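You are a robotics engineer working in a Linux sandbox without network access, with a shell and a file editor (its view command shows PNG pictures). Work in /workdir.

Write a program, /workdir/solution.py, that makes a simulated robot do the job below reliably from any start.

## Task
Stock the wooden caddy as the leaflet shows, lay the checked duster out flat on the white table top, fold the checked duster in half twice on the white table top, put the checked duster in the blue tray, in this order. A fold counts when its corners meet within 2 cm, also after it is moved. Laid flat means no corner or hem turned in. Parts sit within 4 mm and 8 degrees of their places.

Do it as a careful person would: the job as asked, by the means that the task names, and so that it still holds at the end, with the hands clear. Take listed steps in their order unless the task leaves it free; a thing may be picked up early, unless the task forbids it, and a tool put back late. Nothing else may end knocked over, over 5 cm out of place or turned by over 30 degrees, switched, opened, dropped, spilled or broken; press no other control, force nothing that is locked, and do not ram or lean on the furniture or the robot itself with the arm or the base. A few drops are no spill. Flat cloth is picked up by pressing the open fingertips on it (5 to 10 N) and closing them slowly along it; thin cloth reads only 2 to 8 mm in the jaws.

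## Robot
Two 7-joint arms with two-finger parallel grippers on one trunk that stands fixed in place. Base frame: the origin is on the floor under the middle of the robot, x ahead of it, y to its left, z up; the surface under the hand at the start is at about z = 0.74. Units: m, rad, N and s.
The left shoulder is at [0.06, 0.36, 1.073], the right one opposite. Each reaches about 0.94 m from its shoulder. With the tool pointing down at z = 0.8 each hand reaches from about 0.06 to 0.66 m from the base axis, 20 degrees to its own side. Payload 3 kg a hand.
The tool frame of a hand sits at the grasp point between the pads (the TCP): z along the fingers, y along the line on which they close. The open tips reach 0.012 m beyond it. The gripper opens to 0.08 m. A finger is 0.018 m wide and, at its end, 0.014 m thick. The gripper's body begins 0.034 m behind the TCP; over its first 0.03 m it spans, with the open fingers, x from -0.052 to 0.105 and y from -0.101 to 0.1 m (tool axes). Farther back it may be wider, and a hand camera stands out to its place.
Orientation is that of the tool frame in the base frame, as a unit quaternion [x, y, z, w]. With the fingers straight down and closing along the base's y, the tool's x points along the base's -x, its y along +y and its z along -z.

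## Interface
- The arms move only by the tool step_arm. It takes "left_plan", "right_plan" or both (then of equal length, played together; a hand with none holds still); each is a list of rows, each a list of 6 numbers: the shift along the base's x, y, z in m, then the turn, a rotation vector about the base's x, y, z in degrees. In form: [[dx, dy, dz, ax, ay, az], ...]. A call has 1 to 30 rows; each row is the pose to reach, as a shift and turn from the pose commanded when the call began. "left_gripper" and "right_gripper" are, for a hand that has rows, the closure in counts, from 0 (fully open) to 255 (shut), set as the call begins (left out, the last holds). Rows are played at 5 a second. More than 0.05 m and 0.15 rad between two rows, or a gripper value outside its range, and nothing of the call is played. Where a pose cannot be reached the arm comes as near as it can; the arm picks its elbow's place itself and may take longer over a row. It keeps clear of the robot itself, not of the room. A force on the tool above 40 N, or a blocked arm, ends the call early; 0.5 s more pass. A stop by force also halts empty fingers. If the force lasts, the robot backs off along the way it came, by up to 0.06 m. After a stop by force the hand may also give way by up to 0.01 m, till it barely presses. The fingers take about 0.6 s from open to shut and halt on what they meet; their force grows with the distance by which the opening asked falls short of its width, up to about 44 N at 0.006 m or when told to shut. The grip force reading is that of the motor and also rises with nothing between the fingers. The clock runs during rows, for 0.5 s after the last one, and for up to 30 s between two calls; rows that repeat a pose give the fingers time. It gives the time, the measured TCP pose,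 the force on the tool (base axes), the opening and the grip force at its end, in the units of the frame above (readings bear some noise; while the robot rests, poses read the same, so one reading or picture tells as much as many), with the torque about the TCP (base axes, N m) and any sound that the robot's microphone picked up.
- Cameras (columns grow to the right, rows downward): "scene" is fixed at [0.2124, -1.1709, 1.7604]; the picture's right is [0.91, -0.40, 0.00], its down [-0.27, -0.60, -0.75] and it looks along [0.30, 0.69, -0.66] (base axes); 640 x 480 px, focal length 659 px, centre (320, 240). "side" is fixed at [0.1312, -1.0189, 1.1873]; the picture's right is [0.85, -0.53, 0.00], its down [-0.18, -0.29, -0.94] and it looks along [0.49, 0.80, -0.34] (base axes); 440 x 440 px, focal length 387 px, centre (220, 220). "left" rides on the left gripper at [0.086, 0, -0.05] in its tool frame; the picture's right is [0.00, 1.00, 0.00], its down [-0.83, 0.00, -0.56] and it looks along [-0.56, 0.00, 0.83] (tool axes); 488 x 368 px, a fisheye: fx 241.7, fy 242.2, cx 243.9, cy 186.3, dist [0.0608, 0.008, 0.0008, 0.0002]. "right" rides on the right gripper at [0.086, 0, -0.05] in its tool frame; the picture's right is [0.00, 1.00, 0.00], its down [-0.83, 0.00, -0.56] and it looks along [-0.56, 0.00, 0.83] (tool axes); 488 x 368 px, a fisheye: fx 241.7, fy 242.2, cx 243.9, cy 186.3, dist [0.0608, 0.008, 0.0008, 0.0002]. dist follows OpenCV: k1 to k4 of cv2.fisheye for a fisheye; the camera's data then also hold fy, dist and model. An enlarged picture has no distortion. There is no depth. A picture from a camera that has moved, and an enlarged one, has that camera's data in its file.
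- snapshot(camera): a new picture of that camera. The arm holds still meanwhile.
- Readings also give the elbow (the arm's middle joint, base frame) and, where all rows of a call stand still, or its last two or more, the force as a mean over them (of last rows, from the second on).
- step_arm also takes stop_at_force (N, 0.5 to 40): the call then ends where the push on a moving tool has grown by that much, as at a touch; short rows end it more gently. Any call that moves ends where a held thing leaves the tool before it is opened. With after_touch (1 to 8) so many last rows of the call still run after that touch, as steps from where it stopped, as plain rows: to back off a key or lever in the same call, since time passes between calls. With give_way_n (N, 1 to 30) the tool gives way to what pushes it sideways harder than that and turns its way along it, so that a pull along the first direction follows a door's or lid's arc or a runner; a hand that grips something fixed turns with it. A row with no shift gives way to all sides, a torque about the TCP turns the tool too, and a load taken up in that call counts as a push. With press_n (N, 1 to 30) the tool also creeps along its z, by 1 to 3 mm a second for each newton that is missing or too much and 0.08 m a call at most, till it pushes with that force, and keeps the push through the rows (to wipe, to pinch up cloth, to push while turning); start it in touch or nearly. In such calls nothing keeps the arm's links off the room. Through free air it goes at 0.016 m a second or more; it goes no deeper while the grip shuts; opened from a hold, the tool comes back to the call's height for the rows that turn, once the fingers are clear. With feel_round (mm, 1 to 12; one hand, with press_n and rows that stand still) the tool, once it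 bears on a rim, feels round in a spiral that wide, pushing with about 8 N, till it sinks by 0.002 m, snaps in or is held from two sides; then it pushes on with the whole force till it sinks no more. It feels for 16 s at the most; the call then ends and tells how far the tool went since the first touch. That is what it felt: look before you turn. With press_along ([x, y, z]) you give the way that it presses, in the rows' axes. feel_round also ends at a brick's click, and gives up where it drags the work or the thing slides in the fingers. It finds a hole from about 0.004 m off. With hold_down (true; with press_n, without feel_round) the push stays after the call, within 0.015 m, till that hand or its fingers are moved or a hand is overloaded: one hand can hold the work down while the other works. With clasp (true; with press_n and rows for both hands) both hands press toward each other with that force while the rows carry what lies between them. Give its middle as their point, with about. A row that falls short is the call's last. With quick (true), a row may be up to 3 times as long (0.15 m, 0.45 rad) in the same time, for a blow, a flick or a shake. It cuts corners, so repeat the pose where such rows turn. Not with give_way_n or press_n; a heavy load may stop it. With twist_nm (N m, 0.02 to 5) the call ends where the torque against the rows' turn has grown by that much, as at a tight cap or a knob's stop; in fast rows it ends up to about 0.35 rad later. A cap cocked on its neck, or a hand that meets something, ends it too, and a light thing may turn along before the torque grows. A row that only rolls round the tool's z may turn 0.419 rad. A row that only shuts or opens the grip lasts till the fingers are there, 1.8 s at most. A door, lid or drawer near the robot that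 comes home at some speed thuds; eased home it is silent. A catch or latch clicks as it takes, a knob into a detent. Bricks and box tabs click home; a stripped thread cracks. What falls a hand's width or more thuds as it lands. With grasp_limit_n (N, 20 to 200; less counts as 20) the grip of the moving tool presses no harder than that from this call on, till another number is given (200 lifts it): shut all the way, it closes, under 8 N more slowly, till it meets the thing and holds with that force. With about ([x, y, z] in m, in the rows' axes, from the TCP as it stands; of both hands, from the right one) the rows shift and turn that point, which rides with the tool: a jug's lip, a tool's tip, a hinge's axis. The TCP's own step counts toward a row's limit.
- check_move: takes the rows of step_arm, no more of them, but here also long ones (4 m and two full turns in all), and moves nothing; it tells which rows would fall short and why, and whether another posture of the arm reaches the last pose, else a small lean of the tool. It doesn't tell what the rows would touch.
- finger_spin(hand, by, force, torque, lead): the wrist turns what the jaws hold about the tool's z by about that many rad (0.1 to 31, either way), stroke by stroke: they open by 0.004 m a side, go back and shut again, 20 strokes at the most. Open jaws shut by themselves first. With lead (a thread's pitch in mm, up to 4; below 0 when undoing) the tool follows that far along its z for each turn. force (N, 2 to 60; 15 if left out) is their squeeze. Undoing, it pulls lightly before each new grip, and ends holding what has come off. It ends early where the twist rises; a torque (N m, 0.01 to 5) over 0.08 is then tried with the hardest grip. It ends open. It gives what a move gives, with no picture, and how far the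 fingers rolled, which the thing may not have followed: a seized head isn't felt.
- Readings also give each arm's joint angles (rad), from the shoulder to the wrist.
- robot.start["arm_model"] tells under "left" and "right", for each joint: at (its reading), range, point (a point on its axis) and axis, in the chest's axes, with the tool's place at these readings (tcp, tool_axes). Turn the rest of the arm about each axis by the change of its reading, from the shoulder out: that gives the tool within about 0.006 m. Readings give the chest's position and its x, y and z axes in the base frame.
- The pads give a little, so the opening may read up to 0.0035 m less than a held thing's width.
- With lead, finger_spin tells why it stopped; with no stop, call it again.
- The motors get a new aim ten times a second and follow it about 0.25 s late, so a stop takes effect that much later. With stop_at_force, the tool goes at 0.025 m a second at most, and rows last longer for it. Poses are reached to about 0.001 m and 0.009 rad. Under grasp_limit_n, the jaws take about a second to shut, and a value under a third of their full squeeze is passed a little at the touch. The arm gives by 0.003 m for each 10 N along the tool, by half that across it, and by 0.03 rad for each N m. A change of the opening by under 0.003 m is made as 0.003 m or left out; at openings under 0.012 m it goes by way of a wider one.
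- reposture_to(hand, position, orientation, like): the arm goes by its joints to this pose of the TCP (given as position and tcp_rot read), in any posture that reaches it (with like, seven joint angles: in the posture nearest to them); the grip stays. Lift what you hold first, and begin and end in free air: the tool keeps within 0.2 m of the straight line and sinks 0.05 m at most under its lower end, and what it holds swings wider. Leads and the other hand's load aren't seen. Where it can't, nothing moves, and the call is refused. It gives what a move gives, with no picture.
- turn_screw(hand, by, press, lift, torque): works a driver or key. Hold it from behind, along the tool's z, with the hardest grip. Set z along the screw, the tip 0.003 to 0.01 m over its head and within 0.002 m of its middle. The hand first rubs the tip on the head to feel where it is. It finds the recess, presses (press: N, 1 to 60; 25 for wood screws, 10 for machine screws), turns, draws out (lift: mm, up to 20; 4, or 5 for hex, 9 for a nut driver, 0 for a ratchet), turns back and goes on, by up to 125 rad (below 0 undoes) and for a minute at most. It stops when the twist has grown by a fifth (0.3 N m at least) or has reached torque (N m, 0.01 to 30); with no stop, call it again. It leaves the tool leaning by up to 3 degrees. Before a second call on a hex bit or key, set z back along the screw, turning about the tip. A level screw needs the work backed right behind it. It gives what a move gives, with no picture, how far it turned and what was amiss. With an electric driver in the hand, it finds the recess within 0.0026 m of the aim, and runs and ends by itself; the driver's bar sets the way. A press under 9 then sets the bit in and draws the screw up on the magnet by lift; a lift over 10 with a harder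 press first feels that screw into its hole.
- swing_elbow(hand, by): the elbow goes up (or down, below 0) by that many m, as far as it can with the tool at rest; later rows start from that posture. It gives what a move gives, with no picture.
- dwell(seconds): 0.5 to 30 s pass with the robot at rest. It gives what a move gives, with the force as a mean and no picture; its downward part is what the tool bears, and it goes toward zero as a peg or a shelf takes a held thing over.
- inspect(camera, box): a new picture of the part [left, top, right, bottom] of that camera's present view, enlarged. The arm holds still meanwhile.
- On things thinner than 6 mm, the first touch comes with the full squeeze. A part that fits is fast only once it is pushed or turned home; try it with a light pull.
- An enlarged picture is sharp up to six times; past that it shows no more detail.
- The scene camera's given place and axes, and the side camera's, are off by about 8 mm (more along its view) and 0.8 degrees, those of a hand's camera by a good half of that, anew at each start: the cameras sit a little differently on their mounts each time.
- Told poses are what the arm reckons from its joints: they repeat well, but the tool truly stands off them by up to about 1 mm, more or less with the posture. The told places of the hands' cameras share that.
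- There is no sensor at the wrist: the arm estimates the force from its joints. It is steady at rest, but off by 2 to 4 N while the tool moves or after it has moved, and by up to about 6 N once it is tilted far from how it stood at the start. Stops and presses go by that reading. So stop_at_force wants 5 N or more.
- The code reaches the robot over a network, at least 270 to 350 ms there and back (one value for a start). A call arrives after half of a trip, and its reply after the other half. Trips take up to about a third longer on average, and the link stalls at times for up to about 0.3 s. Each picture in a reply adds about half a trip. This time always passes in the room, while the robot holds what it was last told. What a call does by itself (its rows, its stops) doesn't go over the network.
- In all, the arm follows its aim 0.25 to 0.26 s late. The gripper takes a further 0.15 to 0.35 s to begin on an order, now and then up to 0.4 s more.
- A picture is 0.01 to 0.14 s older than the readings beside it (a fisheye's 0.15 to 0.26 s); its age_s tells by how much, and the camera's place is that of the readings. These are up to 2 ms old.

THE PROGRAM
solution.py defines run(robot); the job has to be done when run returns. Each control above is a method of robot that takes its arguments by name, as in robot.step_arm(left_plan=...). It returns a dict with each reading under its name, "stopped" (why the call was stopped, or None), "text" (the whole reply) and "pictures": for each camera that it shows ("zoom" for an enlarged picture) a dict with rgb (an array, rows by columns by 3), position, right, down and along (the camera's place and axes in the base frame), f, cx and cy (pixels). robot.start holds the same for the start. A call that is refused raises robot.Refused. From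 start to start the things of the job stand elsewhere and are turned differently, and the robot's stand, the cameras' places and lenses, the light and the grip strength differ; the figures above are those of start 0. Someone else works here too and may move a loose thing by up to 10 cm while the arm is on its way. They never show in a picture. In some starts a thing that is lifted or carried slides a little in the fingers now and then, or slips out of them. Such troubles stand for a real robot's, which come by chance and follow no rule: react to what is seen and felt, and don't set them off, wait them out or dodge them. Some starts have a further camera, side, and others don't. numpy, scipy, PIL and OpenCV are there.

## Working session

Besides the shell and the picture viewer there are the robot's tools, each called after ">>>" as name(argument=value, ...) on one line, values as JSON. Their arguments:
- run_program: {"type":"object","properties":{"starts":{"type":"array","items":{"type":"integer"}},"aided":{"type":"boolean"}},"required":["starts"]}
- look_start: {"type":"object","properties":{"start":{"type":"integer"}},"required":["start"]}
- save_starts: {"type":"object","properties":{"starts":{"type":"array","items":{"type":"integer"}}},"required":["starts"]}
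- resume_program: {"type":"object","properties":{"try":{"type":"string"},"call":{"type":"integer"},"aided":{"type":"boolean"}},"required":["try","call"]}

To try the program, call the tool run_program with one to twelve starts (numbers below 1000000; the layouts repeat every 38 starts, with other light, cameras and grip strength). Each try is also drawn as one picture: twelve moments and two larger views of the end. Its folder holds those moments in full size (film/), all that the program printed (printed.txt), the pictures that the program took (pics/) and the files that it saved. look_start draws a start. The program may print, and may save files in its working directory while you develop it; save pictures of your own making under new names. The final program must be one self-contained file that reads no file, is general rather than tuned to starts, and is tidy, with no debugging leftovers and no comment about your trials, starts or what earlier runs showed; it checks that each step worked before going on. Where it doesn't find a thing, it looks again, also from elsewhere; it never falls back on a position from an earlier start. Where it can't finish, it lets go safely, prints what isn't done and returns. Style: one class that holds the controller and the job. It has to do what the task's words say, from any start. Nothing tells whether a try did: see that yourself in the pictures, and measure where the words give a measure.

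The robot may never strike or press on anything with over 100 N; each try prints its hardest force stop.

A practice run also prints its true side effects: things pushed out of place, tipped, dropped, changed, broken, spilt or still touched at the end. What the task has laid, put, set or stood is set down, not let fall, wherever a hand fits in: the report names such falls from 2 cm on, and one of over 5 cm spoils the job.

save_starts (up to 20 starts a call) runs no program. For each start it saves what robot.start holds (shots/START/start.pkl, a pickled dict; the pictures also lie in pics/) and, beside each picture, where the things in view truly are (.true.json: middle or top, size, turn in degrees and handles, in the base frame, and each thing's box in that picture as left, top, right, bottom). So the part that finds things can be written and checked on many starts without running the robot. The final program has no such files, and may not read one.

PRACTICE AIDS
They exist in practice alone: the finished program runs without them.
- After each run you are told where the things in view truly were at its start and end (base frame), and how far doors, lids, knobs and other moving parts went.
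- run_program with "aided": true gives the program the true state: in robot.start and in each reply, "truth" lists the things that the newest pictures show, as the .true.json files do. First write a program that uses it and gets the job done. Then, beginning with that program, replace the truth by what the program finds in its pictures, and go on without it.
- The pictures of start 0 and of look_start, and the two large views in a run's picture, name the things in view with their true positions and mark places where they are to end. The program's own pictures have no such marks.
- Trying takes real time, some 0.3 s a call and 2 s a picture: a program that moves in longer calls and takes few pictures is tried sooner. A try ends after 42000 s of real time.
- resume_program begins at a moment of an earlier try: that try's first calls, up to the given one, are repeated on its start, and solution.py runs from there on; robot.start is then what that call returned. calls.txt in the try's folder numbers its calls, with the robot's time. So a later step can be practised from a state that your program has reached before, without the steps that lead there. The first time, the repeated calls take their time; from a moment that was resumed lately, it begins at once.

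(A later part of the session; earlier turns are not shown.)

```bash
cd /workdir && cat src/c_control.py src/d_see.py
```

```text
class Job:
    """The controller of the two arms, and the job that it does.

    A step that cannot go on raises RuntimeError; its caller tries again or gives up.
    """

    def __init__(self, robot):
        self.robot = robot
        self.readings = dict(robot.start)
        self.arms = {hand: self.arm_model(hand) for hand in HANDS}
        self.aim = {hand: self.pose(hand) for hand in HANDS}
        self.mount = {hand: np.eye(4) for hand in HANDS}
        self.rest, self.gains, self.saved = {}, {}, {}
        self.table = self.tray = self.leaflet = self.caddy = self.duster = self.duster_view = None
        self.loose, self.seated, self.heap, self.blocked = [], [], [], []
        self.folded = False
        self.dice = np.random.default_rng(0)
        self.load = {hand: np.empty((0, 4)) for hand in HANDS}

    # ------------------------------------------------------------ readings and moves

    def pose(self, hand):
        """The measured pose of a hand."""
        return rigid(Rotation.from_quat(self.readings[hand + "_tcp_rot"]).as_matrix(),
                     self.readings[hand + "_position"])

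    def joints(self, hand):
        """The measured joint angles of an arm."""
        return np.array(self.readings[hand + "_joint angles"], float)

    def opening(self, hand):
        """The measured gap between a hand's pads."""
        return float(self.readings[hand + "_gripper_width"])

    def order(self, control, **arguments):
        """Call one of the robot's controls and keep its readings."""
        try:
            reply = getattr(self.robot, control)(**arguments)
        except self.robot.Refused as refusal:
            raise RuntimeError(f"{control} was refused: {refusal}") from refusal
        self.readings.update(reply)
        return reply

    def move(self, paths, step=0.04, settle=0, opening=None, exact=True, **options):
        """Take hands along straight lines through their waypoints, in step.

        Returns whether a touch ended the move. Without options that ask for
        touch, a stop raises RuntimeError, and so does a missed goal of an exact move.
        """
        rows = subdivide({hand: np.array([[self.aim[hand], *path, *path[-1:] * settle]])
                          for hand, path in paths.items()}, step, 0.14)
        for first in range(1, next(iter(rows.values())).shape[1], 30):
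            arguments = dict(options)
            for hand in paths:
                poses, start = rows[hand][0, first:first + 30], self.aim[hand]
                arguments[hand + "_plan"] = np.hstack([poses[:, :3, 3] - start[:3, 3],
                                                       np.degrees(turn_between(start, poses))]).tolist()
                if opening is not None:
                    arguments[hand + "_gripper"] = int(round(255 * (1 - opening / FULL_OPEN)))
            reply = self.order("step_arm", **arguments)
            short = "out of reach" in reply["text"]
            for hand in paths:
                strayed = reply["stopped"] or short or "press_n" in options
                self.aim[hand] = self.pose(hand) if strayed else rows[hand][0, first:first + 30][-1]
            if (short and exact) or (reply["stopped"] and not {"stop_at_force", "press_n"} & set(options)):
                raise RuntimeError(reply["stopped"] or "a pose was out of reach")
            if reply["stopped"]:
                return True
        return False

    def set_jaws(self, hands, opening, **options):
        """Open or shut the jaws of hands that stay where they are. Returns whether a touch cut that short."""
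        return self.move({hand: [self.aim[hand]] for hand in hands}, opening=opening, **options)

    def route(self, hand, postures, goal):
        """The room on, and the stations of, an arm's best way to the joint angles goal from the arms' postures."""
        start, other = postures[hand], postures[OTHER[hand]]
        if np.abs(goal - start).max() < 0.02:
            return 1.0, []
        ends = np.array([start, goal])
        routes = [[]]
        for rise in (0.07, 0.16):
            raised = np.array([shifted(pose, rise) for pose in self.flange(hand, ends)])
            above = self.solve(hand, ends, raised, 8)[0]
            routes += [[above[0]], [above[1]], [above[0], above[1]]]
        if hand in self.rest:
            routes += [[self.rest[hand]], [above[0], self.rest[hand], above[1]]]
        rooms = [self.route_room(hand, [start, *route, goal], other) for route in routes]
        chosen = next(route for route, room in zip(routes, rooms) if room >= min(0.025, max(rooms) - 0.002))
        return max(rooms) - min(0.002, self.route_room(hand, [start, start], other) - 0.002), [*chosen, goal]

    def stations(self, orders):
        """The way through free air by the first roomy one of orders, all lists of (hand, joint angles), or None."""
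        best, most = None, 0.0
        for order in orders:
            postures, stations, least = {hand: self.joints(hand) for hand in HANDS}, [], 1.0
            for hand, goal in order:
                room, route = self.route(hand, postures, goal)
                postures[hand], least = goal, min(least, room)
                stations += [(hand, posture) for posture in route]
            if least >= most:
                best, most = stations, least + 0.003
            if most > 0.02:
                break
        return best

    def travel(self, *orders):
        """Take the arms through free air by one of orders. Where they are hemmed in, they draw back first."""
        for _ in range(3):
            stations = self.stations(orders)
            if stations is not None:
                try:
                    for hand, posture in stations:
                        self.reposture(hand, posture)
                    return
                except RuntimeError as trouble:
                    if not isinstance(trouble.__cause__, self.robot.Refused):
                        raise
            self.draw_back()
        raise RuntimeError("the arms have no free way")

    def draw_back(self):
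        """Raise the hands over the things on the table and take them a little toward where they wait."""
        paths = {}
        for hand, posture in self.rest.items():
            way, up = (self.flange(hand, posture[None])[0] - self.aim[hand])[:2, 3], max(CARRY_Z - self.aim[hand][2, 3], 0)
            paths[hand] = [shifted(self.aim[hand], up), shifted(self.aim[hand], up + 0.02, min(length(way), 0.08) * unit(way))]
        if paths:
            self.move(paths)

    def reposture(self, hand, posture):
        """Turn an arm's joints evenly to a posture, in two legs if the tool would swing wide."""
        joints = np.linspace(self.joints(hand), posture, 13)
        poses = self.flange(hand, joints)
        tips = poses[:, :3, 3]
        if (min(tips[[0, -1], 2]) - tips[:, 2].min() > 0.035
                or length(tips - np.linspace(tips[0], tips[-1], 13)).max() > 0.15):
            self.reposture(hand, joints[6])
        reply = self.order("reposture_to", hand=hand, position=tips[-1].tolist(), like=posture.tolist(),
                           orientation=Rotation.from_matrix(poses[-1, :3, :3]).as_quat().tolist())
        self.aim[hand] = self.pose(hand) if reply["stopped"] else poses[-1]
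        if reply["stopped"]:
            raise RuntimeError(reply["stopped"])

    def park(self, hand):
        """Draw an arm back to its own side, clear of the work."""
        if hand not in self.rest:
            shoulder, side = self.arms[hand]["points"][0, :2], SIDE[hand]
            choices = [(abs(swing - 0.6) + 4 * reach,
                        [tool_pose(at_height(shoulder + reach * heading(side * swing), TABLE_Z + 0.3), side * swing)])
                       for swing in np.arange(-0.6, 0.9, 0.15) for reach in (0.33, 0.39)]
            found = self.plan({hand: choices}, margin=0.04)
            if found is None:
                raise RuntimeError(f"the {hand} arm has no place to wait")
            self.rest[hand] = found[hand]["posture"]
        self.travel([(hand, self.rest[hand])])

    # ------------------------------------------------------------ arm model and planning

    def arm_model(self, hand):
        """The joints of an arm in the base frame, and balls that fill its links."""
        told = self.robot.start["arm_model"][hand]
        chest = rigid(np.transpose(self.robot.start["chest axes"]), self.robot.start["chest position"])
        points, axes = transform(chest, told["point"]), unit(np.array(told["axis"]) @ chest[:3, :3].T)
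        tool = chest @ rigid(Rotation.from_matrix(np.transpose(told["tool_axes"])).as_matrix(), told["tcp"])
        upper = unit(points[2] - points[1])
        fore = axes[4] * np.sign(axes[4] @ (points[4] - points[3]))
        inward, fingers = -SIDE[hand] * axes[5], tool[:3, 2]
        hub = tool[:3, 3] + fingers * ((points[5] - tool[:3, 3]) @ fingers)
        balls = [(2, points[1] + along * upper, 0.06) for along in (0.12, 0.22)]
        balls += [(3, points[3] + across * axes[3], 0.057) for across in (-0.06, 0.0, 0.06)]
        balls += [(4, points[4] - back * fore + across * inward, radius) for back, across, radius in (
            (0.29, 0.0, 0.06), (0.22, 0.0, 0.06), (0.17, 0.045, 0.05), (0.12, 0.075, 0.038),
            (0.07, 0.085, 0.038), (0.0, 0.08, 0.052), (0.0, 0.04, 0.05), (0.0, -0.005, 0.05))]
        balls += [(5, hub + along * fingers, 0.047) for along in (-0.035, 0.0, 0.04, 0.075)]
        low, high = np.transpose(told["range"])
        return {"zero": np.array(told["at"]), "low": low + 0.04, "high": high - 0.04, "points": points, "axes": axes,
                "tool": tool, "links": np.array([ball[0] for ball in balls]),
                "balls": np.array([[*ball[1], ball[2]] for ball in balls])}

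    @staticmethod
    def gripper_balls(opening):
        """Balls (x, y, z, radius in the tool frame) that fill the gripper; the fingers come first."""
        fingers = [(0.0, side * (opening / 2 + out), z, radius)
                   for out, z, radius in ((0.007, 0.004, 0.0085), (0.008, -0.008, 0.009),
                                          (0.013, -0.02, 0.01), (0.016, -0.032, 0.012)) for side in (-1, 1)]
        body = [(0.0, y, -0.057, 0.023) for y in np.linspace(-0.081, 0.081, 9)]
        body += [(0.0, y, -0.09, 0.026) for y in np.linspace(-0.078, 0.078, 5)]
        fittings = [(-0.034, 0.0, -0.064, 0.024), (0.089, 0.0, -0.067, 0.021), (0.056, 0.0, -0.087, 0.014),
                    (-0.048, 0.048, -0.135, 0.026), (-0.048, -0.048, -0.135, 0.026)]
        return np.array(fingers + body + fittings)

    def link_frames(self, hand, joints):
        """How each link has moved from the model's posture, for rows of joint angles."""
        arm = self.arms[hand]
        turns = (joints - arm["zero"])[..., None] * arm["axes"]
        frames = np.zeros((len(joints), 7, 4, 4))
        frames[..., :3, :3] = Rotation.from_rotvec(turns.reshape(-1, 3)).as_matrix().reshape(-1, 7, 3, 3)
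        frames[..., :3, 3] = arm["points"] - np.einsum("nkij,kj->nki", frames[..., :3, :3], arm["points"])
        frames[..., 3, 3] = 1
        for k in range(1, 7):
            frames[:, k] = frames[:, k - 1] @ frames[:, k]
        return frames

    def flange(self, hand, joints):
        """The tool poses for rows of joint angles."""
        return self.link_frames(hand, joints)[:, 6] @ self.arms[hand]["tool"]

    def body(self, hand, joints, opening, laden=False):
        """Centres (per row of joint angles) and radii of the balls of gripper, arm and, if laden, what it holds."""
        arm, gripper = self.arms[hand], self.gripper_balls(opening)
        gripper = np.vstack([gripper, self.load[hand]]) if laden else gripper
        centres = np.vstack([transform(arm["tool"], gripper[:, :3]), arm["balls"][:, :3]])
        frames = self.link_frames(hand, joints)[:, np.r_[np.full(len(gripper), 6), arm["links"]], :3]
        return (np.einsum("nkij,kj->nki", frames[..., :3], centres) + frames[..., 3],
                np.r_[gripper[:, 3], arm["balls"][:, 3]])

    def solve(self, hand, joints, goals, rounds):
        """Move rows of joint angles by the least change toward poses; also tells which get there."""
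        arm = self.arms[hand]
        for remaining in range(rounds, -1, -1):
            frames = self.link_frames(hand, joints)
            tools = frames[:, 6] @ arm["tool"]
            error = np.hstack([goals[:, :3, 3] - tools[:, :3, 3], 0.3 * turn_between(tools, goals)])
            if remaining == 0 or np.abs(error).max() < 1e-5:
                break
            axes = np.einsum("nkij,kj->nki", frames[..., :3, :3], arm["axes"])
            points = np.einsum("nkij,kj->nki", frames[..., :3, :3], arm["points"]) + frames[..., :3, 3]
            rates = np.concatenate([np.cross(axes, tools[:, None, :3, 3] - points), 0.3 * axes], 2)
            normal = rates.transpose(0, 2, 1) @ rates + 1e-4 * np.eye(6)
            change = (rates @ np.linalg.solve(normal, error[..., None]))[..., 0]
            change /= np.maximum(np.abs(change).max(1, keepdims=True) / 0.5, 1)
            joints = np.clip(joints + change, arm["low"], arm["high"])
        wrist = frames[:, 4, :3, :3] @ arm["points"][4] + frames[:, 4, :3, 3]
        return joints, (length(error) < 0.001) & (length(wrist - arm["points"][0]) < 0.711)

    def obstacles(self, without=None):
        """All that the arms must keep off but the table top; without is a part to leave out."""
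        found = [block([*to_base(self.table, way * (TABLE_HALF + WALL_GAP + 2)), self.table[2]], (2, 2), 3.0)
                 for way in np.eye(2)]
        if self.leaflet is None:
            found.append(block([*to_base(self.table, [0.22, 0]), self.table[2]], (0.12, TABLE_HALF[1]),
                               TABLE_Z + LEAFLET_HEIGHT))
        for share in np.linspace(0, 1, 8, endpoint=False) if self.leaflet is not None else ():
            front = share * LEAFLET_SETBACK
            found.append(block([*to_base(self.leaflet, [(front + LEAFLET_DEPTH) / 2, 0]), self.leaflet[2]],
                               ((LEAFLET_DEPTH - front) / 2, LEAFLET_HALF_WIDTH),
                               TABLE_Z + (share + 0.125) * LEAFLET_HEIGHT))
        for way in np.vstack([np.eye(2), -np.eye(2)]) if self.tray is not None else ():
            found.append(block([*to_base(self.tray, way * (TRAY_HALF - 0.002)), self.tray[2]],
                               np.where(way, 0.002, TRAY_HALF), TABLE_Z + TRAY_HEIGHT))
        return found + self.caddy_obstacles(without)

    def room(self, centres, radii, obstacles):
        """How far rows of balls keep from obstacles, from the robot's stand and, the fingers apart, from the table."""
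        tops = gap([block(self.table, TABLE_HALF, TABLE_Z), block((0, 0, 0), STAND_HALF, TABLE_Z + 0.01)], centres) - radii
        columns = [block([*arm["points"][0, :2], 0], (0, 0), arm["points"][0, 2] - 0.1, COLUMN_RADIUS)
                   for arm in self.arms.values()]
        return np.minimum((gap([*obstacles, *columns], centres) - radii).min(-1), tops[..., 8:].min(-1))
< truncated lines 260-351 >
...x(1)) & (pixels.max(1) < 250)]
            self.gains[camera] = 170 / np.median(pale[pale[:, 0] >= np.percentile(pale[:, 0], 35)], 0)
        told = rigid(np.transpose([picture[axis] for axis in ("right", "down", "along")]), picture["position"])
        view = {"camera": camera, "told": told, "frame": told, "tool": self.pose(camera) if camera in HANDS else None,
                "focal": np.array([picture["f"], picture.get("fy", picture["f"])]),
                "centre": np.array([picture["cx"], picture["cy"]]) - 0.5, "dist": picture.get("dist"),
                "image": image * self.gains[camera]}
        view["whole"] = view["image"].copy()
        self.remount(view)
        rows, columns = image.shape[:2]
        lines = sight_lines(view, np.stack(np.meshgrid(np.arange(1.5, columns, 4), np.arange(1.5, rows, 4)), -1))
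        hidden = np.zeros(lines.shape[:2], bool)
        for hand in HANDS:
            centres, radii = self.body(hand, self.joints(hand)[None], self.opening(hand))
            offsets, radii = centres[0] - view["frame"][:3, 3], 1.15 * radii + 0.003
            apart = length(offsets) > np.maximum(1.2 * radii, 0.06)
            widths = np.sqrt(1 - (radii[apart] / length(offsets[apart])) ** 2)
            hidden |= (lines @ unit(offsets[apart]).T > widths).any(-1)
        hidden = cv2.resize(hidden.astype(np.uint8), (columns, rows), interpolation=cv2.INTER_NEAREST)
        blank = ndimage.binary_dilation(ndimage.binary_erosion(image.max(-1) == 0, iterations=2), iterations=6)
        view["image"][(hidden > 0) | blank] = np.nan
        return view

    def remount(self, view):
        """Set a hand camera's view to where that camera is known to sit."""
        if view["tool"] is not None:
            view["frame"] = view["tool"] @ self.mount[view["camera"]] @ np.linalg.inv(view["tool"]) @ view["told"]

    def look(self, camera):
        """A new view from a camera."""
        return self.view_of(self.order("snapshot", camera=camera)["pictures"][camera], camera)

    def enlarge(self, view, point, reach):
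        """A new, enlarged view of what lies within reach of a point in a hand camera's last view."""
        half = reach * view["focal"][0] / length(point - view["frame"][:3, 3])
        box = np.clip(project(view, point) + [[-half], [half]], 0, view["image"].shape[1::-1])
        reply = self.order("inspect", camera=view["camera"], box=np.round(box).astype(int).ravel().tolist())
        return self.view_of(reply["pictures"]["zoom"], view["camera"])

    def viewpoints(self, hand, target, height, yaw=None, slant=0.3):
        """Choices of poses whose camera, height above a point, sees it from about slant off the vertical."""
        outward = bearing(target[:2] - self.arms[hand]["points"][0, :2])
        wanted = self.table[2] if yaw is None else yaw
        choices = []
        for turn, extra, tilt in grid([0, -0.4, 0.4, -0.8, 0.8], [0, 0.15, 0.3, 0.45], [0, 0.25, 0.5]):
            ahead = heading(wanted + turn)
            eye = at_height(target[:2] - height * np.tan(slant + extra) * ahead, TABLE_Z + height)
            pose = camera_pose(eye, wanted + turn, tilt * heading(outward) + (slant + extra - 0.45) * ahead)
            choices.append((abs(turn) + 3 * extra + 3 * tilt + 30 * max(0.25 - pose[0, 3], 0), [pose]))
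        return choices

    def look_at(self, target, height, hands=HANDS, margin=0.025, **how):
        """A view of a point of the table from the hand camera that gets there best, or None."""
        plans = [self.plan({hand: self.viewpoints(hand, target, height, **how)}, margin=margin) for hand in hands]
        costs = [plan[hand]["cost"] + length(target[:2] - self.arms[hand]["points"][0, :2]) if plan else np.inf
                 for hand, plan in zip(hands, plans)]
        for k in np.argsort(costs)[:np.isfinite(costs).sum()]:
            with suppress(RuntimeError):
                self.take_up(plans[k])
                return self.look(hands[k])
        return None

    @staticmethod
    def track_features(views, centre):
        """The pixels (views x features, NaN if lost) of small features of the things about a centre."""
        step, level = 0.001, TABLE_Z + 0.025
        raster = level_grid(centre, 0.26, step, level)
        pictures, valid = [], []
        for view in views:
            grey = np.log(sample(view, raster)[..., 1] + 15)
            seen = np.isfinite(grey)
            grey = np.where(seen, grey, np.nanmean(grey))
            detail = cv2.GaussianBlur(grey, (0, 0), 1.0) - cv2.GaussianBlur(grey, (0, 0), 8.0)
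            pictures.append(np.clip(128 + 110 * detail, 0, 255).astype(np.uint8))
            valid.append(ndimage.minimum_filter(seen, 25, mode="constant").astype(np.uint8))
        first = cv2.goodFeaturesToTrack(pictures[0], 250, 0.02, 8, mask=valid[0], blockSize=9)
        if first is None:
            raise RuntimeError("the camera shows nothing to take its bearings by")
        tracks = [first[:, 0]]
        for picture, seen in zip(pictures[1:], valid[1:]):
            there, found, _ = cv2.calcOpticalFlowPyrLK(pictures[0], picture, first, None, winSize=(15, 15), maxLevel=3)
            back, _, _ = cv2.calcOpticalFlowPyrLK(picture, pictures[0], there, None, winSize=(15, 15), maxLevel=3)
            good = (found[:, 0] > 0) & (length(back - first)[:, 0] < 0.3)
            good &= ndimage.map_coordinates(seen, there[:, 0, ::-1].T, order=0) > 0
            tracks.append(np.where(good[:, None], there[:, 0], np.nan))
        tracks = np.array(tracks)
        tracks = tracks[:, np.isfinite(tracks[..., 0]).sum(0) >= 3]
        return np.array([project(view, at_height(raster[0, 0, :2] + step * track, level))
                         for view, track in zip(views, tracks)])

    def fit_mount(self, hand, views, pixels):
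        """Shift and turn a hand's camera till its sight lines to each feature meet. Gives their median miss."""
        seen = np.isfinite(pixels[..., 0])

        def misses(change):
            turn = Rotation.from_rotvec(change[3:]).as_matrix()
            self.mount[hand] = rigid(turn, change[:3] + CAMERA_SEAT - turn @ CAMERA_SEAT)
            for view in views:
                self.remount(view)
            lines = np.array([sight_lines(view, np.nan_to_num(row)) for view, row in zip(views, pixels)])
            eyes = np.array([view["frame"][:3, 3] for view in views])[:, None, :, None]
            across = (np.eye(3) - lines[..., None] * lines[..., None, :]) * seen[..., None, None]
            points = np.linalg.solve(across.sum(0) + 1e-9 * np.eye(3), (across @ eyes).sum(0))
            return (across @ unit((points - eyes)[..., 0])[..., None])[..., 0][seen]

        best = least_squares(lambda change: np.r_[misses(change).ravel(), 0.2 * change], np.zeros(6),
                             loss="cauchy", f_scale=0.001, x_scale=0.005, diff_step=None, max_nfev=30)
        return np.median(length(misses(best.x)))

    def calibrate(self, hand, centre):
        """Learn how a hand's camera sits on its mount, by turning it over the things about a centre."""
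        ahead = unit(centre - self.arms[hand]["points"][0, :2])
        views = []
        for k, (turn, pitch, roll) in enumerate(((0.0, -0.15, 0.0), (0.0, -0.6, 0.0), (-0.6, -0.2, 0.45),
                                                 (-1.5, 0.0, 0.15), (0.0, 0.3, 0.0), (0.6, -0.2, -0.45),
                                                 (1.5, 0.0, -0.15))):
            choices = []
            for share, back in grid([1.0, 0.8, 0.6, 0.4], [0.07, 0.1, 0.14]):
                eye = at_height(centre - back * ahead + 0.03 * min(k, 1) * heading(2.4 * k), TABLE_Z + 0.29)
                choices.append((10 * back - 3 * share, [camera_pose(eye, bearing(ahead) + share * turn,
                                                                    share * (pitch * ahead + roll * leftward(ahead)))]))
            plan = self.plan({hand: choices}, margin=0.045)
            if plan is not None:
                self.take_up(plan)
                views.append(self.look(hand))
        self.saved[hand] = (views, centre)
        if len(views) < 4 or self.fit_mount(hand, views, self.track_features(views, centre)) > 0.004:
            self.mount[hand] = np.eye(4)
            return False
        return True

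    @staticmethod
    def fit_outline(views, feature, corners, places, step, finest=0.005):
        """The place at which a flat shape stands out best from its surroundings in a feature.

        The search begins at places, about step apart. Gives the place and each side's contrast.
        """
        images = [feature(view["image"]) for view in views]
        sides = np.roll(corners, -1, 0) - corners
        edge = corners[:, None] + np.linspace(0.05, 0.95, 12)[:, None] * sides[:, None]
        inward = unit(np.roll(sides, -1, 0))[:, None]

        def contrast(places, blur):
            inner, outer = (to_base(places[:, None, None], edge + way * blur * inward) for way in (1, -1))
            steps = np.array([sample(view, inner, image) - sample(view, outer, image)
                              for view, image in zip(views, images)])
            return np.nansum(np.clip(steps / 0.4, -1, 1), (0, 3)) / (np.isfinite(steps).sum((0, 3)) + 4)

        return best_place(contrast, places, step, finest, length(corners[:, :2]).max())

    def find_table(self, views, finest):
        """Find the table as the largest light area. Tells whether its edges bear that out."""
        step = 0.01
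        raster = level_grid((0.7, 0.0), 1.5, step, TABLE_Z)
        light = [np.clip(4 * (lightness(sample(view, raster)) - 4.4), -2, 1) for view in views]
        votes = np.nan_to_num(np.fmin.reduce(light), nan=0.1).astype(np.float32)
        middle, size = (len(raster) - 1) / 2, tuple(np.round(2 * TABLE_HALF / step).astype(int).tolist())
        guesses = []
        for yaw in np.arange(-0.9, 0.9, 0.03):
            turned = cv2.warpAffine(votes, cv2.getRotationMatrix2D((middle, middle), np.degrees(yaw), 1), votes.shape)
            _, score, _, spot = cv2.minMaxLoc(cv2.blur(turned, size), np.uint8(length(raster - raster.mean((0, 1))) < 0.7))
            guesses.append((score, *to_base((0.7, 0.0, yaw), step * (np.array(spot) - middle)), yaw))
        places = max(guesses)[1:] + grid(*[np.linspace(-0.06, 0.06, 7)] * 3)
        top = at_height(rectangle(TABLE_HALF), TABLE_Z)
        self.table, contrast = self.fit_outline(views, lightness, top, places, 0.03, finest)
        self.contrast = contrast
        return max(contrast[0], contrast[2]) > 0.15 and contrast[1] + contrast[3] > 0.5

    @staticmethod
    def leaflet_card():
        """The corners of the leaflet's leaning card, in the frame of its foot."""
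        return at_height(rectangle((LEAFLET_SETBACK / 2, LEAFLET_HALF_WIDTH)) + [LEAFLET_SETBACK / 2, 0],
                         TABLE_Z + LEAFLET_HEIGHT * np.array([1, 0, 0, 1]))

    def find_leaflet(self, views):
        """Find the leaflet; if it is not made out, all the back of the table is avoided."""
        places = self.on_table(np.arange(0.04, 0.18, 0.015), np.arange(-0.5, 0.5, 0.015), np.arange(-0.3, 0.31, 0.075))
        place, contrast = self.fit_outline(views, lightness, self.leaflet_card(), places, 0.012)
        self.contrast = contrast
        self.leaflet = place if contrast.sum() > 0.5 else None

    def find_tray(self, views):
        """Find the tray by its rim. Tells whether it was seen."""
        rim = at_height(rectangle(TRAY_HALF), TABLE_Z + TRAY_HEIGHT)
        places = self.on_table(np.arange(-0.27, 0.28, 0.03), np.arange(-0.6, 0.61, 0.03), np.arange(-1.5, 1.6, 0.2))
        place, contrast = self.fit_outline(views, blueness, rim, places, 0.03)
        self.contrast = contrast
        if contrast.sum() > 1:
            self.tray = place
        return contrast.sum() > 1

    def on_table(self, depths, widths, yaws):
        """A raster of places given in the table's frame, in the base frame."""
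        return to_base(self.table, grid(depths, widths, yaws)) + [0, 0, self.table[2]]

    def busiest_spot(self, hand, views):
        """The spot in easy reach of a hand about which the views show the most coloured detail."""
        raster = level_grid(self.table, 0.75, 0.005, TABLE_Z + 0.02)
        local = to_local(self.table, raster)
        inside = (np.abs(local) < TABLE_HALF - 0.03).all(-1) & (local[..., 0] < 0.05)
        detail = []
        for view in views:
            picture = sample(view, raster)
            warmth = np.maximum(picture[..., 0] - picture[..., 2], 0)
            detail.append(np.nan_to_num(np.hypot(*np.gradient(warmth)), nan=-1.0))
        busy = ndimage.gaussian_filter(np.clip(np.max(detail, 0), 0, 30) * inside, 14)
        distance = length(raster[..., :2] - self.arms[hand]["points"][0, :2])
        ease = np.exp(-((distance - 0.52) / 0.2) ** 2) * (local[..., 1] < TABLE_HALF[1] - 0.3) * (local[..., 0] < -0.1)
        return raster[np.unravel_index(np.argmax(busy * ease), busy.shape)][:2]

    def survey(self, offset=0.0):
        """Views from above of the whole front of the table; an offset gives other viewpoints."""
        views = [self.look_at(to_base(self.table, [-0.12 + offset, along - abs(offset)]), 0.36, margin=0.04)
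                 for along in (-0.38, -0.05, 0.22, 0.48)]
        return [view for view in views if view is not None]

    def take_stock(self, views):
        """Find the tray, the caddy and the loose parts in views of the whole table."""
        self.find_tray(views)
        self.find_caddy(views, self.on_table(np.arange(-0.28, 0.2, 0.02), np.arange(-0.6, 0.6, 0.02),
                                             np.arange(0, 2 * np.pi, 0.2)))
        if self.tray is None or self.caddy is None:
            raise RuntimeError("the tray or the caddy was not found")
        self.fit_caddy(min(views, key=lambda view: length(view["frame"][:2, 3] - self.caddy[:2])))
        self.find_heap(views)
        self.find_parts(views)

    def get_bearings(self):
        """Find the furniture, calibrate the hand cameras and find the things of the job."""
        views = [self.view_of(picture, camera) for camera, picture in self.robot.start["pictures"].items()]
        if not self.find_table(views, 0.02):
            raise RuntimeError("the table was not found")
        for hand in HANDS:
            self.park(hand)
        self.gains.clear()
        for hand in HANDS:
            self.calibrate(hand, self.busiest_spot(hand, [view for view in views if view["camera"] in HANDS]))
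        for offset in (0.0, 0.05, -0.05):
            overview = self.saved["survey"] = self.survey(offset)
            self.find_table(overview, 0.004)
            self.find_leaflet(overview + [self.look("scene")])
            with suppress(RuntimeError):
                self.take_stock(overview)
                return
        raise RuntimeError("the tray or the caddy was not found")
```

```bash
cd /workdir && sed -n 258,345p src/c_control.py; sed -n 1,12p src/d_see.py
```

```text
                   for arm in self.arms.values()]
        return np.minimum((gap([*obstacles, *columns], centres) - radii).min(-1), tops[..., 8:].min(-1))

    @staticmethod
    def room_between(first, second):
        """How far two arms, each given as centres and radii, keep apart beyond what the robot demands."""
        distance = length(first[0][..., :, None, :] - second[0][..., None, :, :])
        return (distance - first[1][:, None] - second[1]).min((-1, -2)) - 0.025

    def route_room(self, hand, postures, other):
        """The least room on an arm's way by the joints through postures, the other arm being in a posture."""
        joints = np.vstack([np.linspace(start, end, 24) for start, end in zip(postures, postures[1:])])
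        centres, radii = body = self.body(hand, joints, self.opening(hand), laden=True)
        return min(self.room(*body, self.obstacles()).min(), (centres[..., 2] - radii).min() - TABLE_Z,
                   self.room_between(body, self.body(OTHER[hand], other[None], FULL_OPEN)).min())

    def trace(self, hand, paths, elbows):
        """The joint angles along finely cut paths, and which of the paths the arm can follow."""
        side, first = SIDE[hand], paths[:, 0]
        toward = bearing(first[:, :2, 3] - 0.2 * first[:, :2, 2] - self.arms[hand]["points"][0, :2])
        roll = side * (bearing(first[:, :2, 1] - leftward(first[:, :2, 0])) - np.pi / 2 - toward)
        middle = (self.arms[hand]["low"][6] + self.arms[hand]["high"][6]) / 2
        joints = np.tile([0.0, 0.4, 0.0, 1.9, 0.0, 0.9, 0.0], (len(paths), 1))
        joints[:, 0], joints[:, 2] = -side * toward - 0.8 * elbows, elbows
        joints[:, 6] = middle + wrap(roll - middle)
        joints, able = self.solve(hand, joints, first, 14)
        course = np.repeat(joints[:, None], paths.shape[1], 1)
        for k in range(1, paths.shape[1]):
            live = np.flatnonzero(able)
            if len(live):
                course[live, k], able[live] = self.solve(hand, course[live, k - 1], paths[live, k], 3)
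        return course, able

    def plan(self, choices, opening=FULL_OPEN, margin=0.01, obstacles=None, swings=(0.0, -0.7, 0.7)):
        """The cheapest of each hand's (cost, waypoints) choices that the arms can follow together.

        Gives, per hand, the choice's index, path, cost and starting posture, or None.
        """
        obstacles = self.obstacles() if obstacles is None else obstacles
        fine = subdivide({hand: np.array([path for _, path in options]) for hand, options in choices.items()},
                         0.06, 0.35)
        ranked = {}
        for hand, options in choices.items():
            index, elbows = np.tile(np.arange(len(options)), len(swings)), np.repeat(swings, len(options))
            course, able = self.trace(hand, fine[hand][index], elbows)
            if not able.any():
                return None
            course, index, elbows = course[able], index[able], elbows[able]
            centres, radii = self.body(hand, course.reshape(-1, 7), opening)
            centres = centres.reshape(*course.shape[:2], -1, 3)
            room = self.room(centres, radii, obstacles).min(1)
            cost = (np.array([options[i][0] for i in index]) + 0.2 * np.abs(elbows)
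                    + 40 * np.maximum(margin + 0.012 - room, 0) + 0.02 * length(course[:, 0] - self.joints(hand)))
            ranked[hand] = [{"index": index[i], "path": options[index[i]][1], "cost": cost[i],
                             "posture": course[i, 0], "body": (centres[i], radii)}
                            for i in np.argsort(cost) if room[i] >= margin][:40]
        for picks in sorted(itertools.product(*ranked.values()), key=lambda ps: sum(p["cost"] for p in ps)):
            bodies = [pick["body"] for pick in picks]
            idle = OTHER[next(iter(choices))]
            if len(picks) == 1:
                bodies.append(self.body(idle, self.rest.get(idle, self.joints(idle))[None], FULL_OPEN))
            if self.room_between(*[(c[:1], r) for c, r in bodies]).min() > 0.005 \
                    and self.room_between(*bodies).min() > 0.005:
                return dict(zip(choices, picks))
        return None

    @staticmethod
    def cost_of(plan):
        """What a plan costs in all."""
        return sum(way["cost"] for way in plan.values())

    def cheapest(self, plans):
        """The cheapest of plans, of which some may be None."""
        best = min(filter(None, plans), key=self.cost_of, default=None)
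        if best is None:
            raise RuntimeError("no hand can get there")
        return best

    def take_up(self, plan):
        """Bring the arms to the start of a plan; an arm that has no part in it waits aside."""
        for hand in HANDS:
            if hand not in plan:
                self.park(hand)
        orders = list(itertools.permutations([(hand, way["posture"]) for hand, way in plan.items()]))
        self.travel(*orders, *([(order[-1][0], self.rest[order[-1][0]]), *order] for order in orders))

    # ------------------------------------------------------------ seeing

    def view_of(self, picture, camera):
        """A white-balanced picture with its camera's data, the robot's own parts blanked out as NaN."""
        image = picture["rgb"].astype(np.float32)
        if camera not in self.gains:
            pixels = image[::4, ::4].reshape(-1, 3)
            pale = pixels[(pixels.min(1) > 0.72 * pixels.max(1)) & (pixels.max(1) < 250)]
            self.gains[camera] = 170 / np.median(pale[pale[:, 0] >= np.percentile(pale[:, 0], 35)], 0)
        told = rigid(np.transpose([picture[axis] for axis in ("right", "down", "along")]), picture["position"])
        view = {"camera": camera, "told": told, "frame": told, "tool": self.pose(camera) if camera in HANDS else None,
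                "focal": np.array([picture["f"], picture.get("fy", picture["f"])]),
```

```bash
cd /workdir && sed -n 278,492p src/b_geometry.py
```

```text
    """The tips of an outline, as rows of x, y, the yaw that each points to and its angle.

    A tip with square sides is taken to be where they meet, for a cream check there is not in the outline.
    """
    ahead, behind = (unit(np.roll(outline, -reach, 0) - outline) for reach in (25, -25))
    angles, tips = (bearing(behind) - bearing(ahead)) % (2 * np.pi), []
    for k in np.flatnonzero((angles == ndimage.minimum_filter1d(angles, 51, mode="wrap")) & (angles < 2.35)):
        sides = [line_through(outline[(k + way * np.arange(9, 42)) % len(outline)]) for way in (1, -1)]
        corner, cosine = crossing(*sides), sides[0][1] @ sides[1][1]
        if abs(cosine) < 0.4 and length(corner - outline[k]) < 0.02:
            tips.append([*corner, bearing(-sides[0][1] - sides[1][1]), np.arccos(cosine)])
        else:
            tips.append([*outline[k], bearing(-ahead[k] - behind[k]), angles[k]])
    return np.reshape(tips, (-1, 4))


def hem_marks(view, outline):
    """Along an outline: about 1 on a red hem, -1 on a cream one, and unsteady on a fold.

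    The first stripe runs along every hem at the same distance from it.
    """
    ways = ndimage.uniform_filter1d(np.roll(outline, -9, 0) - np.roll(outline, 9, 0), 9, axis=0, mode="wrap")
    places = np.c_[ndimage.uniform_filter1d(outline, 17, axis=0, mode="wrap"), bearing(ways)]
    patch = CHECK * grid(np.arange(-3.5, 4) / 8, np.arange(1, 13) / 12)
    points = at_height(to_base(places[:, None], patch), TABLE_Z + 0.004)
    tones = np.nan_to_num(sample(view, points, redness(view["image"])))
    return (tones * np.cos(2 * np.pi * (patch[:, 1] - HEM_STRIPE) / CHECK)).mean(1) / (0.45 * tones.std() + 1e-6)


def stripes_along(view, start, end):
    """The duster's stripes about a line, as a complex number.

    Its size, up to about 1, tells how well they run along the line, and its angle where a red one lies to the left.
    """
    offsets = CHECK * np.arange(-7.5, 8) / 8
    points = np.linspace(start, end, 40) + offsets[:, None, None] * unit(leftward(end - start))
    tones = np.nan_to_num(redness(sample(view, at_height(points, TABLE_Z + 0.004))))
    return (tones.mean(1) * np.exp(2j * np.pi * offsets / CHECK)).mean() / (0.45 * tones.std() + 1e-6)


def hems_of(outline, marks):
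    """The stretches of hem in an outline: their points, and at which of their two ends they meet another squarely."""
    kinds = np.round(ndimage.median_filter(marks, 21, mode="wrap")).clip(-1, 1)
    square, cut = np.zeros(len(outline), bool), 0
    for tip in tips_of(outline):
        cut = length(outline - tip[:2]).argmin()
        sides = (cut + np.outer([1, -1], np.arange(30))) % len(outline)
        kinds[sides[:, :15]], kinds[cut] = kinds[sides[:, 15:16]], 0
        square[sides[:, 1]] = abs(tip[3] - np.pi / 2) < 0.45 and np.abs(marks[sides[:, 14:]].mean(1)).min() > 0.55
    runs = [list(run) for kind, run in itertools.groupby(np.roll(np.arange(len(outline)), -cut), kinds.item) if kind]
    return [(outline[run], square[[run[0], run[-1]]]) for run in runs]


def share_open(outline):
    """The share of the whole duster that an outline takes in."""
    return cv2.contourArea(np.float32(outline)) / np.prod(2 * DUSTER_HALF)


def holds_of(view, outline, marks, table):
    """Ways to take cloth with two hands, so that it hangs more open: by a hem, the more of it the better, or by tips."""
    holds, share = [], share_open(outline)
    opened = share > 0.7 and within(table, TABLE_HALF + 0.002, outline).mean() > 0.9
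    corners = corners_of(outline, DUSTER_HALF) if opened and share > 0.85 else rectangle(DUSTER_HALF)
    if opened and share > 0.96 * min(share_open(corners), 1):
        tucks = (length(outline - corners[:, None]).min(1) - 0.007).clip(0, 0.015)
        spots = corners + INSET * sum(unit(np.roll(corners, way, 0) - corners) for way in (1, -1))
        holds += [Hold(3 * share - 0.2 * (k % 2) + 70 * tucks[[k, k - 3]].sum(), spots[[k, k - 3]], 0.265 + 0.1 * (k % 2), True)
                  for k in range(4)]
    for points, square in hems_of(outline, marks):
        run = length(np.diff(points[::5], axis=0)).sum() + 0.014
        overhangs = ~within(table, TABLE_HALF - 0.008, points[[0, -1]])
        whole, square = np.abs(run - 2 * DUSTER_HALF).min() < 0.018 or overhangs.sum() == 1, square | (overhangs > overhangs[::-1])
        merit, square = 0.3 + 2.5 * run + 0.6 * square.sum() + 0.5 * whole, square & (whole or not square.all())
        spare = length(points[0] - points[-1]) - NARROWEST - INSET * square.sum()
        insets = np.where(square, INSET, min(spare / max(2 - square.sum(), 1), 0.055))
        if spare > 0 and insets.min() > 0.006 and not overhangs.all():
            ends = [way[int(inset / 0.002) - 2:][:16] for way, inset in zip((points, points[::-1]), insets)]
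            spots = [end[0] + side * INSET * unit(leftward(end[-1] - end[0])) for end, side in zip(ends, (1, -1))]
            hang = np.interp(run, [0.3, 0.33, 0.34, 0.4], [0.365, 0.365, 0.29, 0.265])
            holds.append(Hold(merit, np.array(spots), hang, opened and run > 0.295))
    for pair in itertools.combinations(tips_of(outline), 2):
        spots = np.array([to_base(tip[:3], [-0.04, 0.0]) for tip in pair])
        aside = (outline - pair[0][:2]) @ unit(leftward(pair[1] - pair[0]))
        span, overlap = length(spots[0] - spots[1]), min(aside.max(), -aside.min())
        if span > NARROWEST + overlap:
            weave = max(abs(stripes_along(view, *np.linspace(pair[0][:2], end, 7)[[1, -2]]))
                        for end in pair[1][:2] + np.outer([-0.05, 0.0, 0.05], leftward(pair[1] - pair[0])))
            merit = 1.25 + span - 0.2 * (pair[0][3] + pair[1][3]) - 2.5 * overlap + 0.7 * weave
            holds.append(Hold(merit, spots, np.interp(span, [0.27, 0.3, 0.42], [0.36, 0.28, 0.25]), False))
    return holds


def sheet_fit(outline, half):
    """The place at which a rectangle of these half sides covers an outline and runs along most of it."""
    def rate(places, step):
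        beyond = (np.abs(to_local(places[:, None], outline[::4])) - half).max(-1) / (step + 0.004)
        return np.exp(-beyond ** 2) - (beyond > 1)

    offsets = np.linspace(-0.05, 0.05, 11)
    places = grid(offsets, offsets, np.arange(0, np.pi, 0.05)) + [*(outline.min(0) + outline.max(0)) / 2, 0]
    return best_place(rate, places, 0.01, 0.001, length(half))[0]


def corners_of(outline, half):
    """The corners, anticlockwise, at which the four sides of a sheet meet; its first side spans half[0] twice."""
    outline = hull_line(outline)
    local = to_local(sheet_fit(outline, half), outline)
    local = (local - local.min(0)) / np.ptp(local, axis=0) - 0.5
    sides = [line_through(outline[(local @ way > 0) & (np.abs(local @ leftward(way)) < 0.8 * (local @ way))])
             for way in heading(np.arange(4) * np.pi / 2)]
    return np.array([crossing(sides[k], sides[k - 3]) for k in range(4)])


def lies_flat(outline, marks, slack):
    """Whether an outline is four whole, straight hems with their corners, give or take slack."""
    corners = corners_of(outline, DUSTER_HALF)
    excess = length(corners - np.roll(corners, -1, 0)) - np.tile(2 * DUSTER_HALF, 2)
    ways = outline - along_sides(corners, 14)[:, None]
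    misses, marks = length(ways).min(1), marks[length(ways).argmin(1)].reshape(-1, 4)[1:-1]
    print("  lies", np.round(np.r_[excess, misses[:4].max(), misses[4:-4].max()] * 1000), marks.mean(0).round(2))
    return (np.abs(excess - 0.002).max() < 0.012 + slack and misses.max() < 0.012 + slack / 4
            and (marks.mean(0)[:2] * marks.mean(0)[2:]).max() < -0.4)


def tracks_of(grip, rows):
    """Each hand's rows of x, y, yaw and z, as a grip (each hand's place in it) goes along rows."""
    return {hand: np.c_[to_base(rows[:, :3], place[:2]), rows[:, 2] + place[2], rows[:, 3]]
            for hand, place in grip.items()}


def ring_mean(image, inner, outer):
    """At each pixel, the mean of an image between two radii (in pixels)."""
    distance = length(level_grid((0, 0), outer + 1, 1, 0))
    ring = np.clip(np.minimum(outer - distance, distance - inner) + 0.5, 0, 1)
    return cv2.filter2D(image, -1, ring / ring.sum())


def circle(centre, radius, count=40):
    """Points on a level circle."""
    return np.asarray(centre) + at_height(radius * heading(np.linspace(0, 2 * np.pi, count, endpoint=False)), 0.0)


def rim(centre, radius, count=40):
    """Short strokes (pairs of points) along a level circle."""
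    points = circle(centre, radius, count)
    return np.stack([points, points + 0.01 * at_height(leftward(points - centre), 0.0)], 1)


def pose_of(part):
    """The pose of a part (or of many), with z along its axis and y level."""
    axis = unit(part.axis)
    across = at_height(leftward(heading(bearing(axis))), 0.0)
    pose = np.tile(np.eye(4), (*axis.shape[:-1], 1, 1))
    pose[..., :3, :] = np.stack([np.cross(across, axis), across, axis, part.spot], -1)
    return pose


def middle_of(part):
    """The middle of a part."""
    return part.spot + unit(part.axis) * part.shape.height / 2


def flipped(part):
    """A part turned end over end."""
    return part._replace(spot=2 * middle_of(part) - part.spot, axis=-unit(part.axis))


def stands(part):
    """Whether a part stands upright on the table."""
    return part.axis[2] > 0.99 and part.spot[2] < TABLE_Z + 0.002


def hull_of(part, margin=0.003):
    """Points that span a part (or each of many)."""
    points = np.vstack([circle([0, 0, up + np.sign(up - 0.01) * margin], radius + margin, 24)
                        for radius, up in part.shape.rims])
    pose = pose_of(part)
    return points @ np.swapaxes(pose[..., :3, :3], -1, -2) + pose[..., None, :3, 3]


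def block_of(part):
    """A part as an obstacle."""
    rise, level, (_, radius, _, height, *_) = abs(part.axis[2]), length(part.axis[:2]), part.shape
    return block([*middle_of(part)[:2], bearing(part.axis)], (level * height / 2, (1 - rise) * radius),
                 middle_of(part)[2] + rise * height / 2 + level * radius, rise * radius)


def hull_of_block(obstacle, margin=0.003):
    """Points that span what stands of an obstacle above the table."""
    rounded = circle([0, 0, 0], obstacle[5] + margin, 12)[:, :2]
    outline = to_base(obstacle[:3], np.concatenate(along_sides(rectangle(obstacle[3:5]), 6)[:, None] + rounded))
    return np.vstack([at_height(outline, TABLE_Z), at_height(outline, obstacle[6] + margin)])


def covered(view, hulls):
    """The pixels of a view that convex bodies, each given by points, take up."""
    mask = np.zeros(view["image"].shape[:2], np.uint8)
    for points in hulls:
        pixels = np.clip(np.round(project(view, points)), -5000, 5000).astype(np.int32)
        cv2.fillConvexPoly(mask, cv2.convexHull(pixels), 1)
    return mask > 0


def outline_match(views, silhouettes, parts):
    """Up to 1 for each of many parts: how well its outlines fill the silhouettes of views."""
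    total, hulls = np.zeros(len(parts.spot)), hull_of(parts, 0.0)
    for view, layer in zip(views, silhouettes):
        for k, outline in enumerate(np.int32(4 * project(view, hulls) - 6)):
            mask = cv2.fillConvexPoly(np.zeros(layer.shape, np.uint8), cv2.convexHull(outline), 1, shift=4)
            total[k] += layer[mask > 0].sum()
    return total / max(sum(layer[layer > 0].sum() for layer in silhouettes), 1)


def edge_ways(image):
    """At each pixel, a vector at twice the angle of the edges about it, and as long (up to 1) as they are clear."""
```

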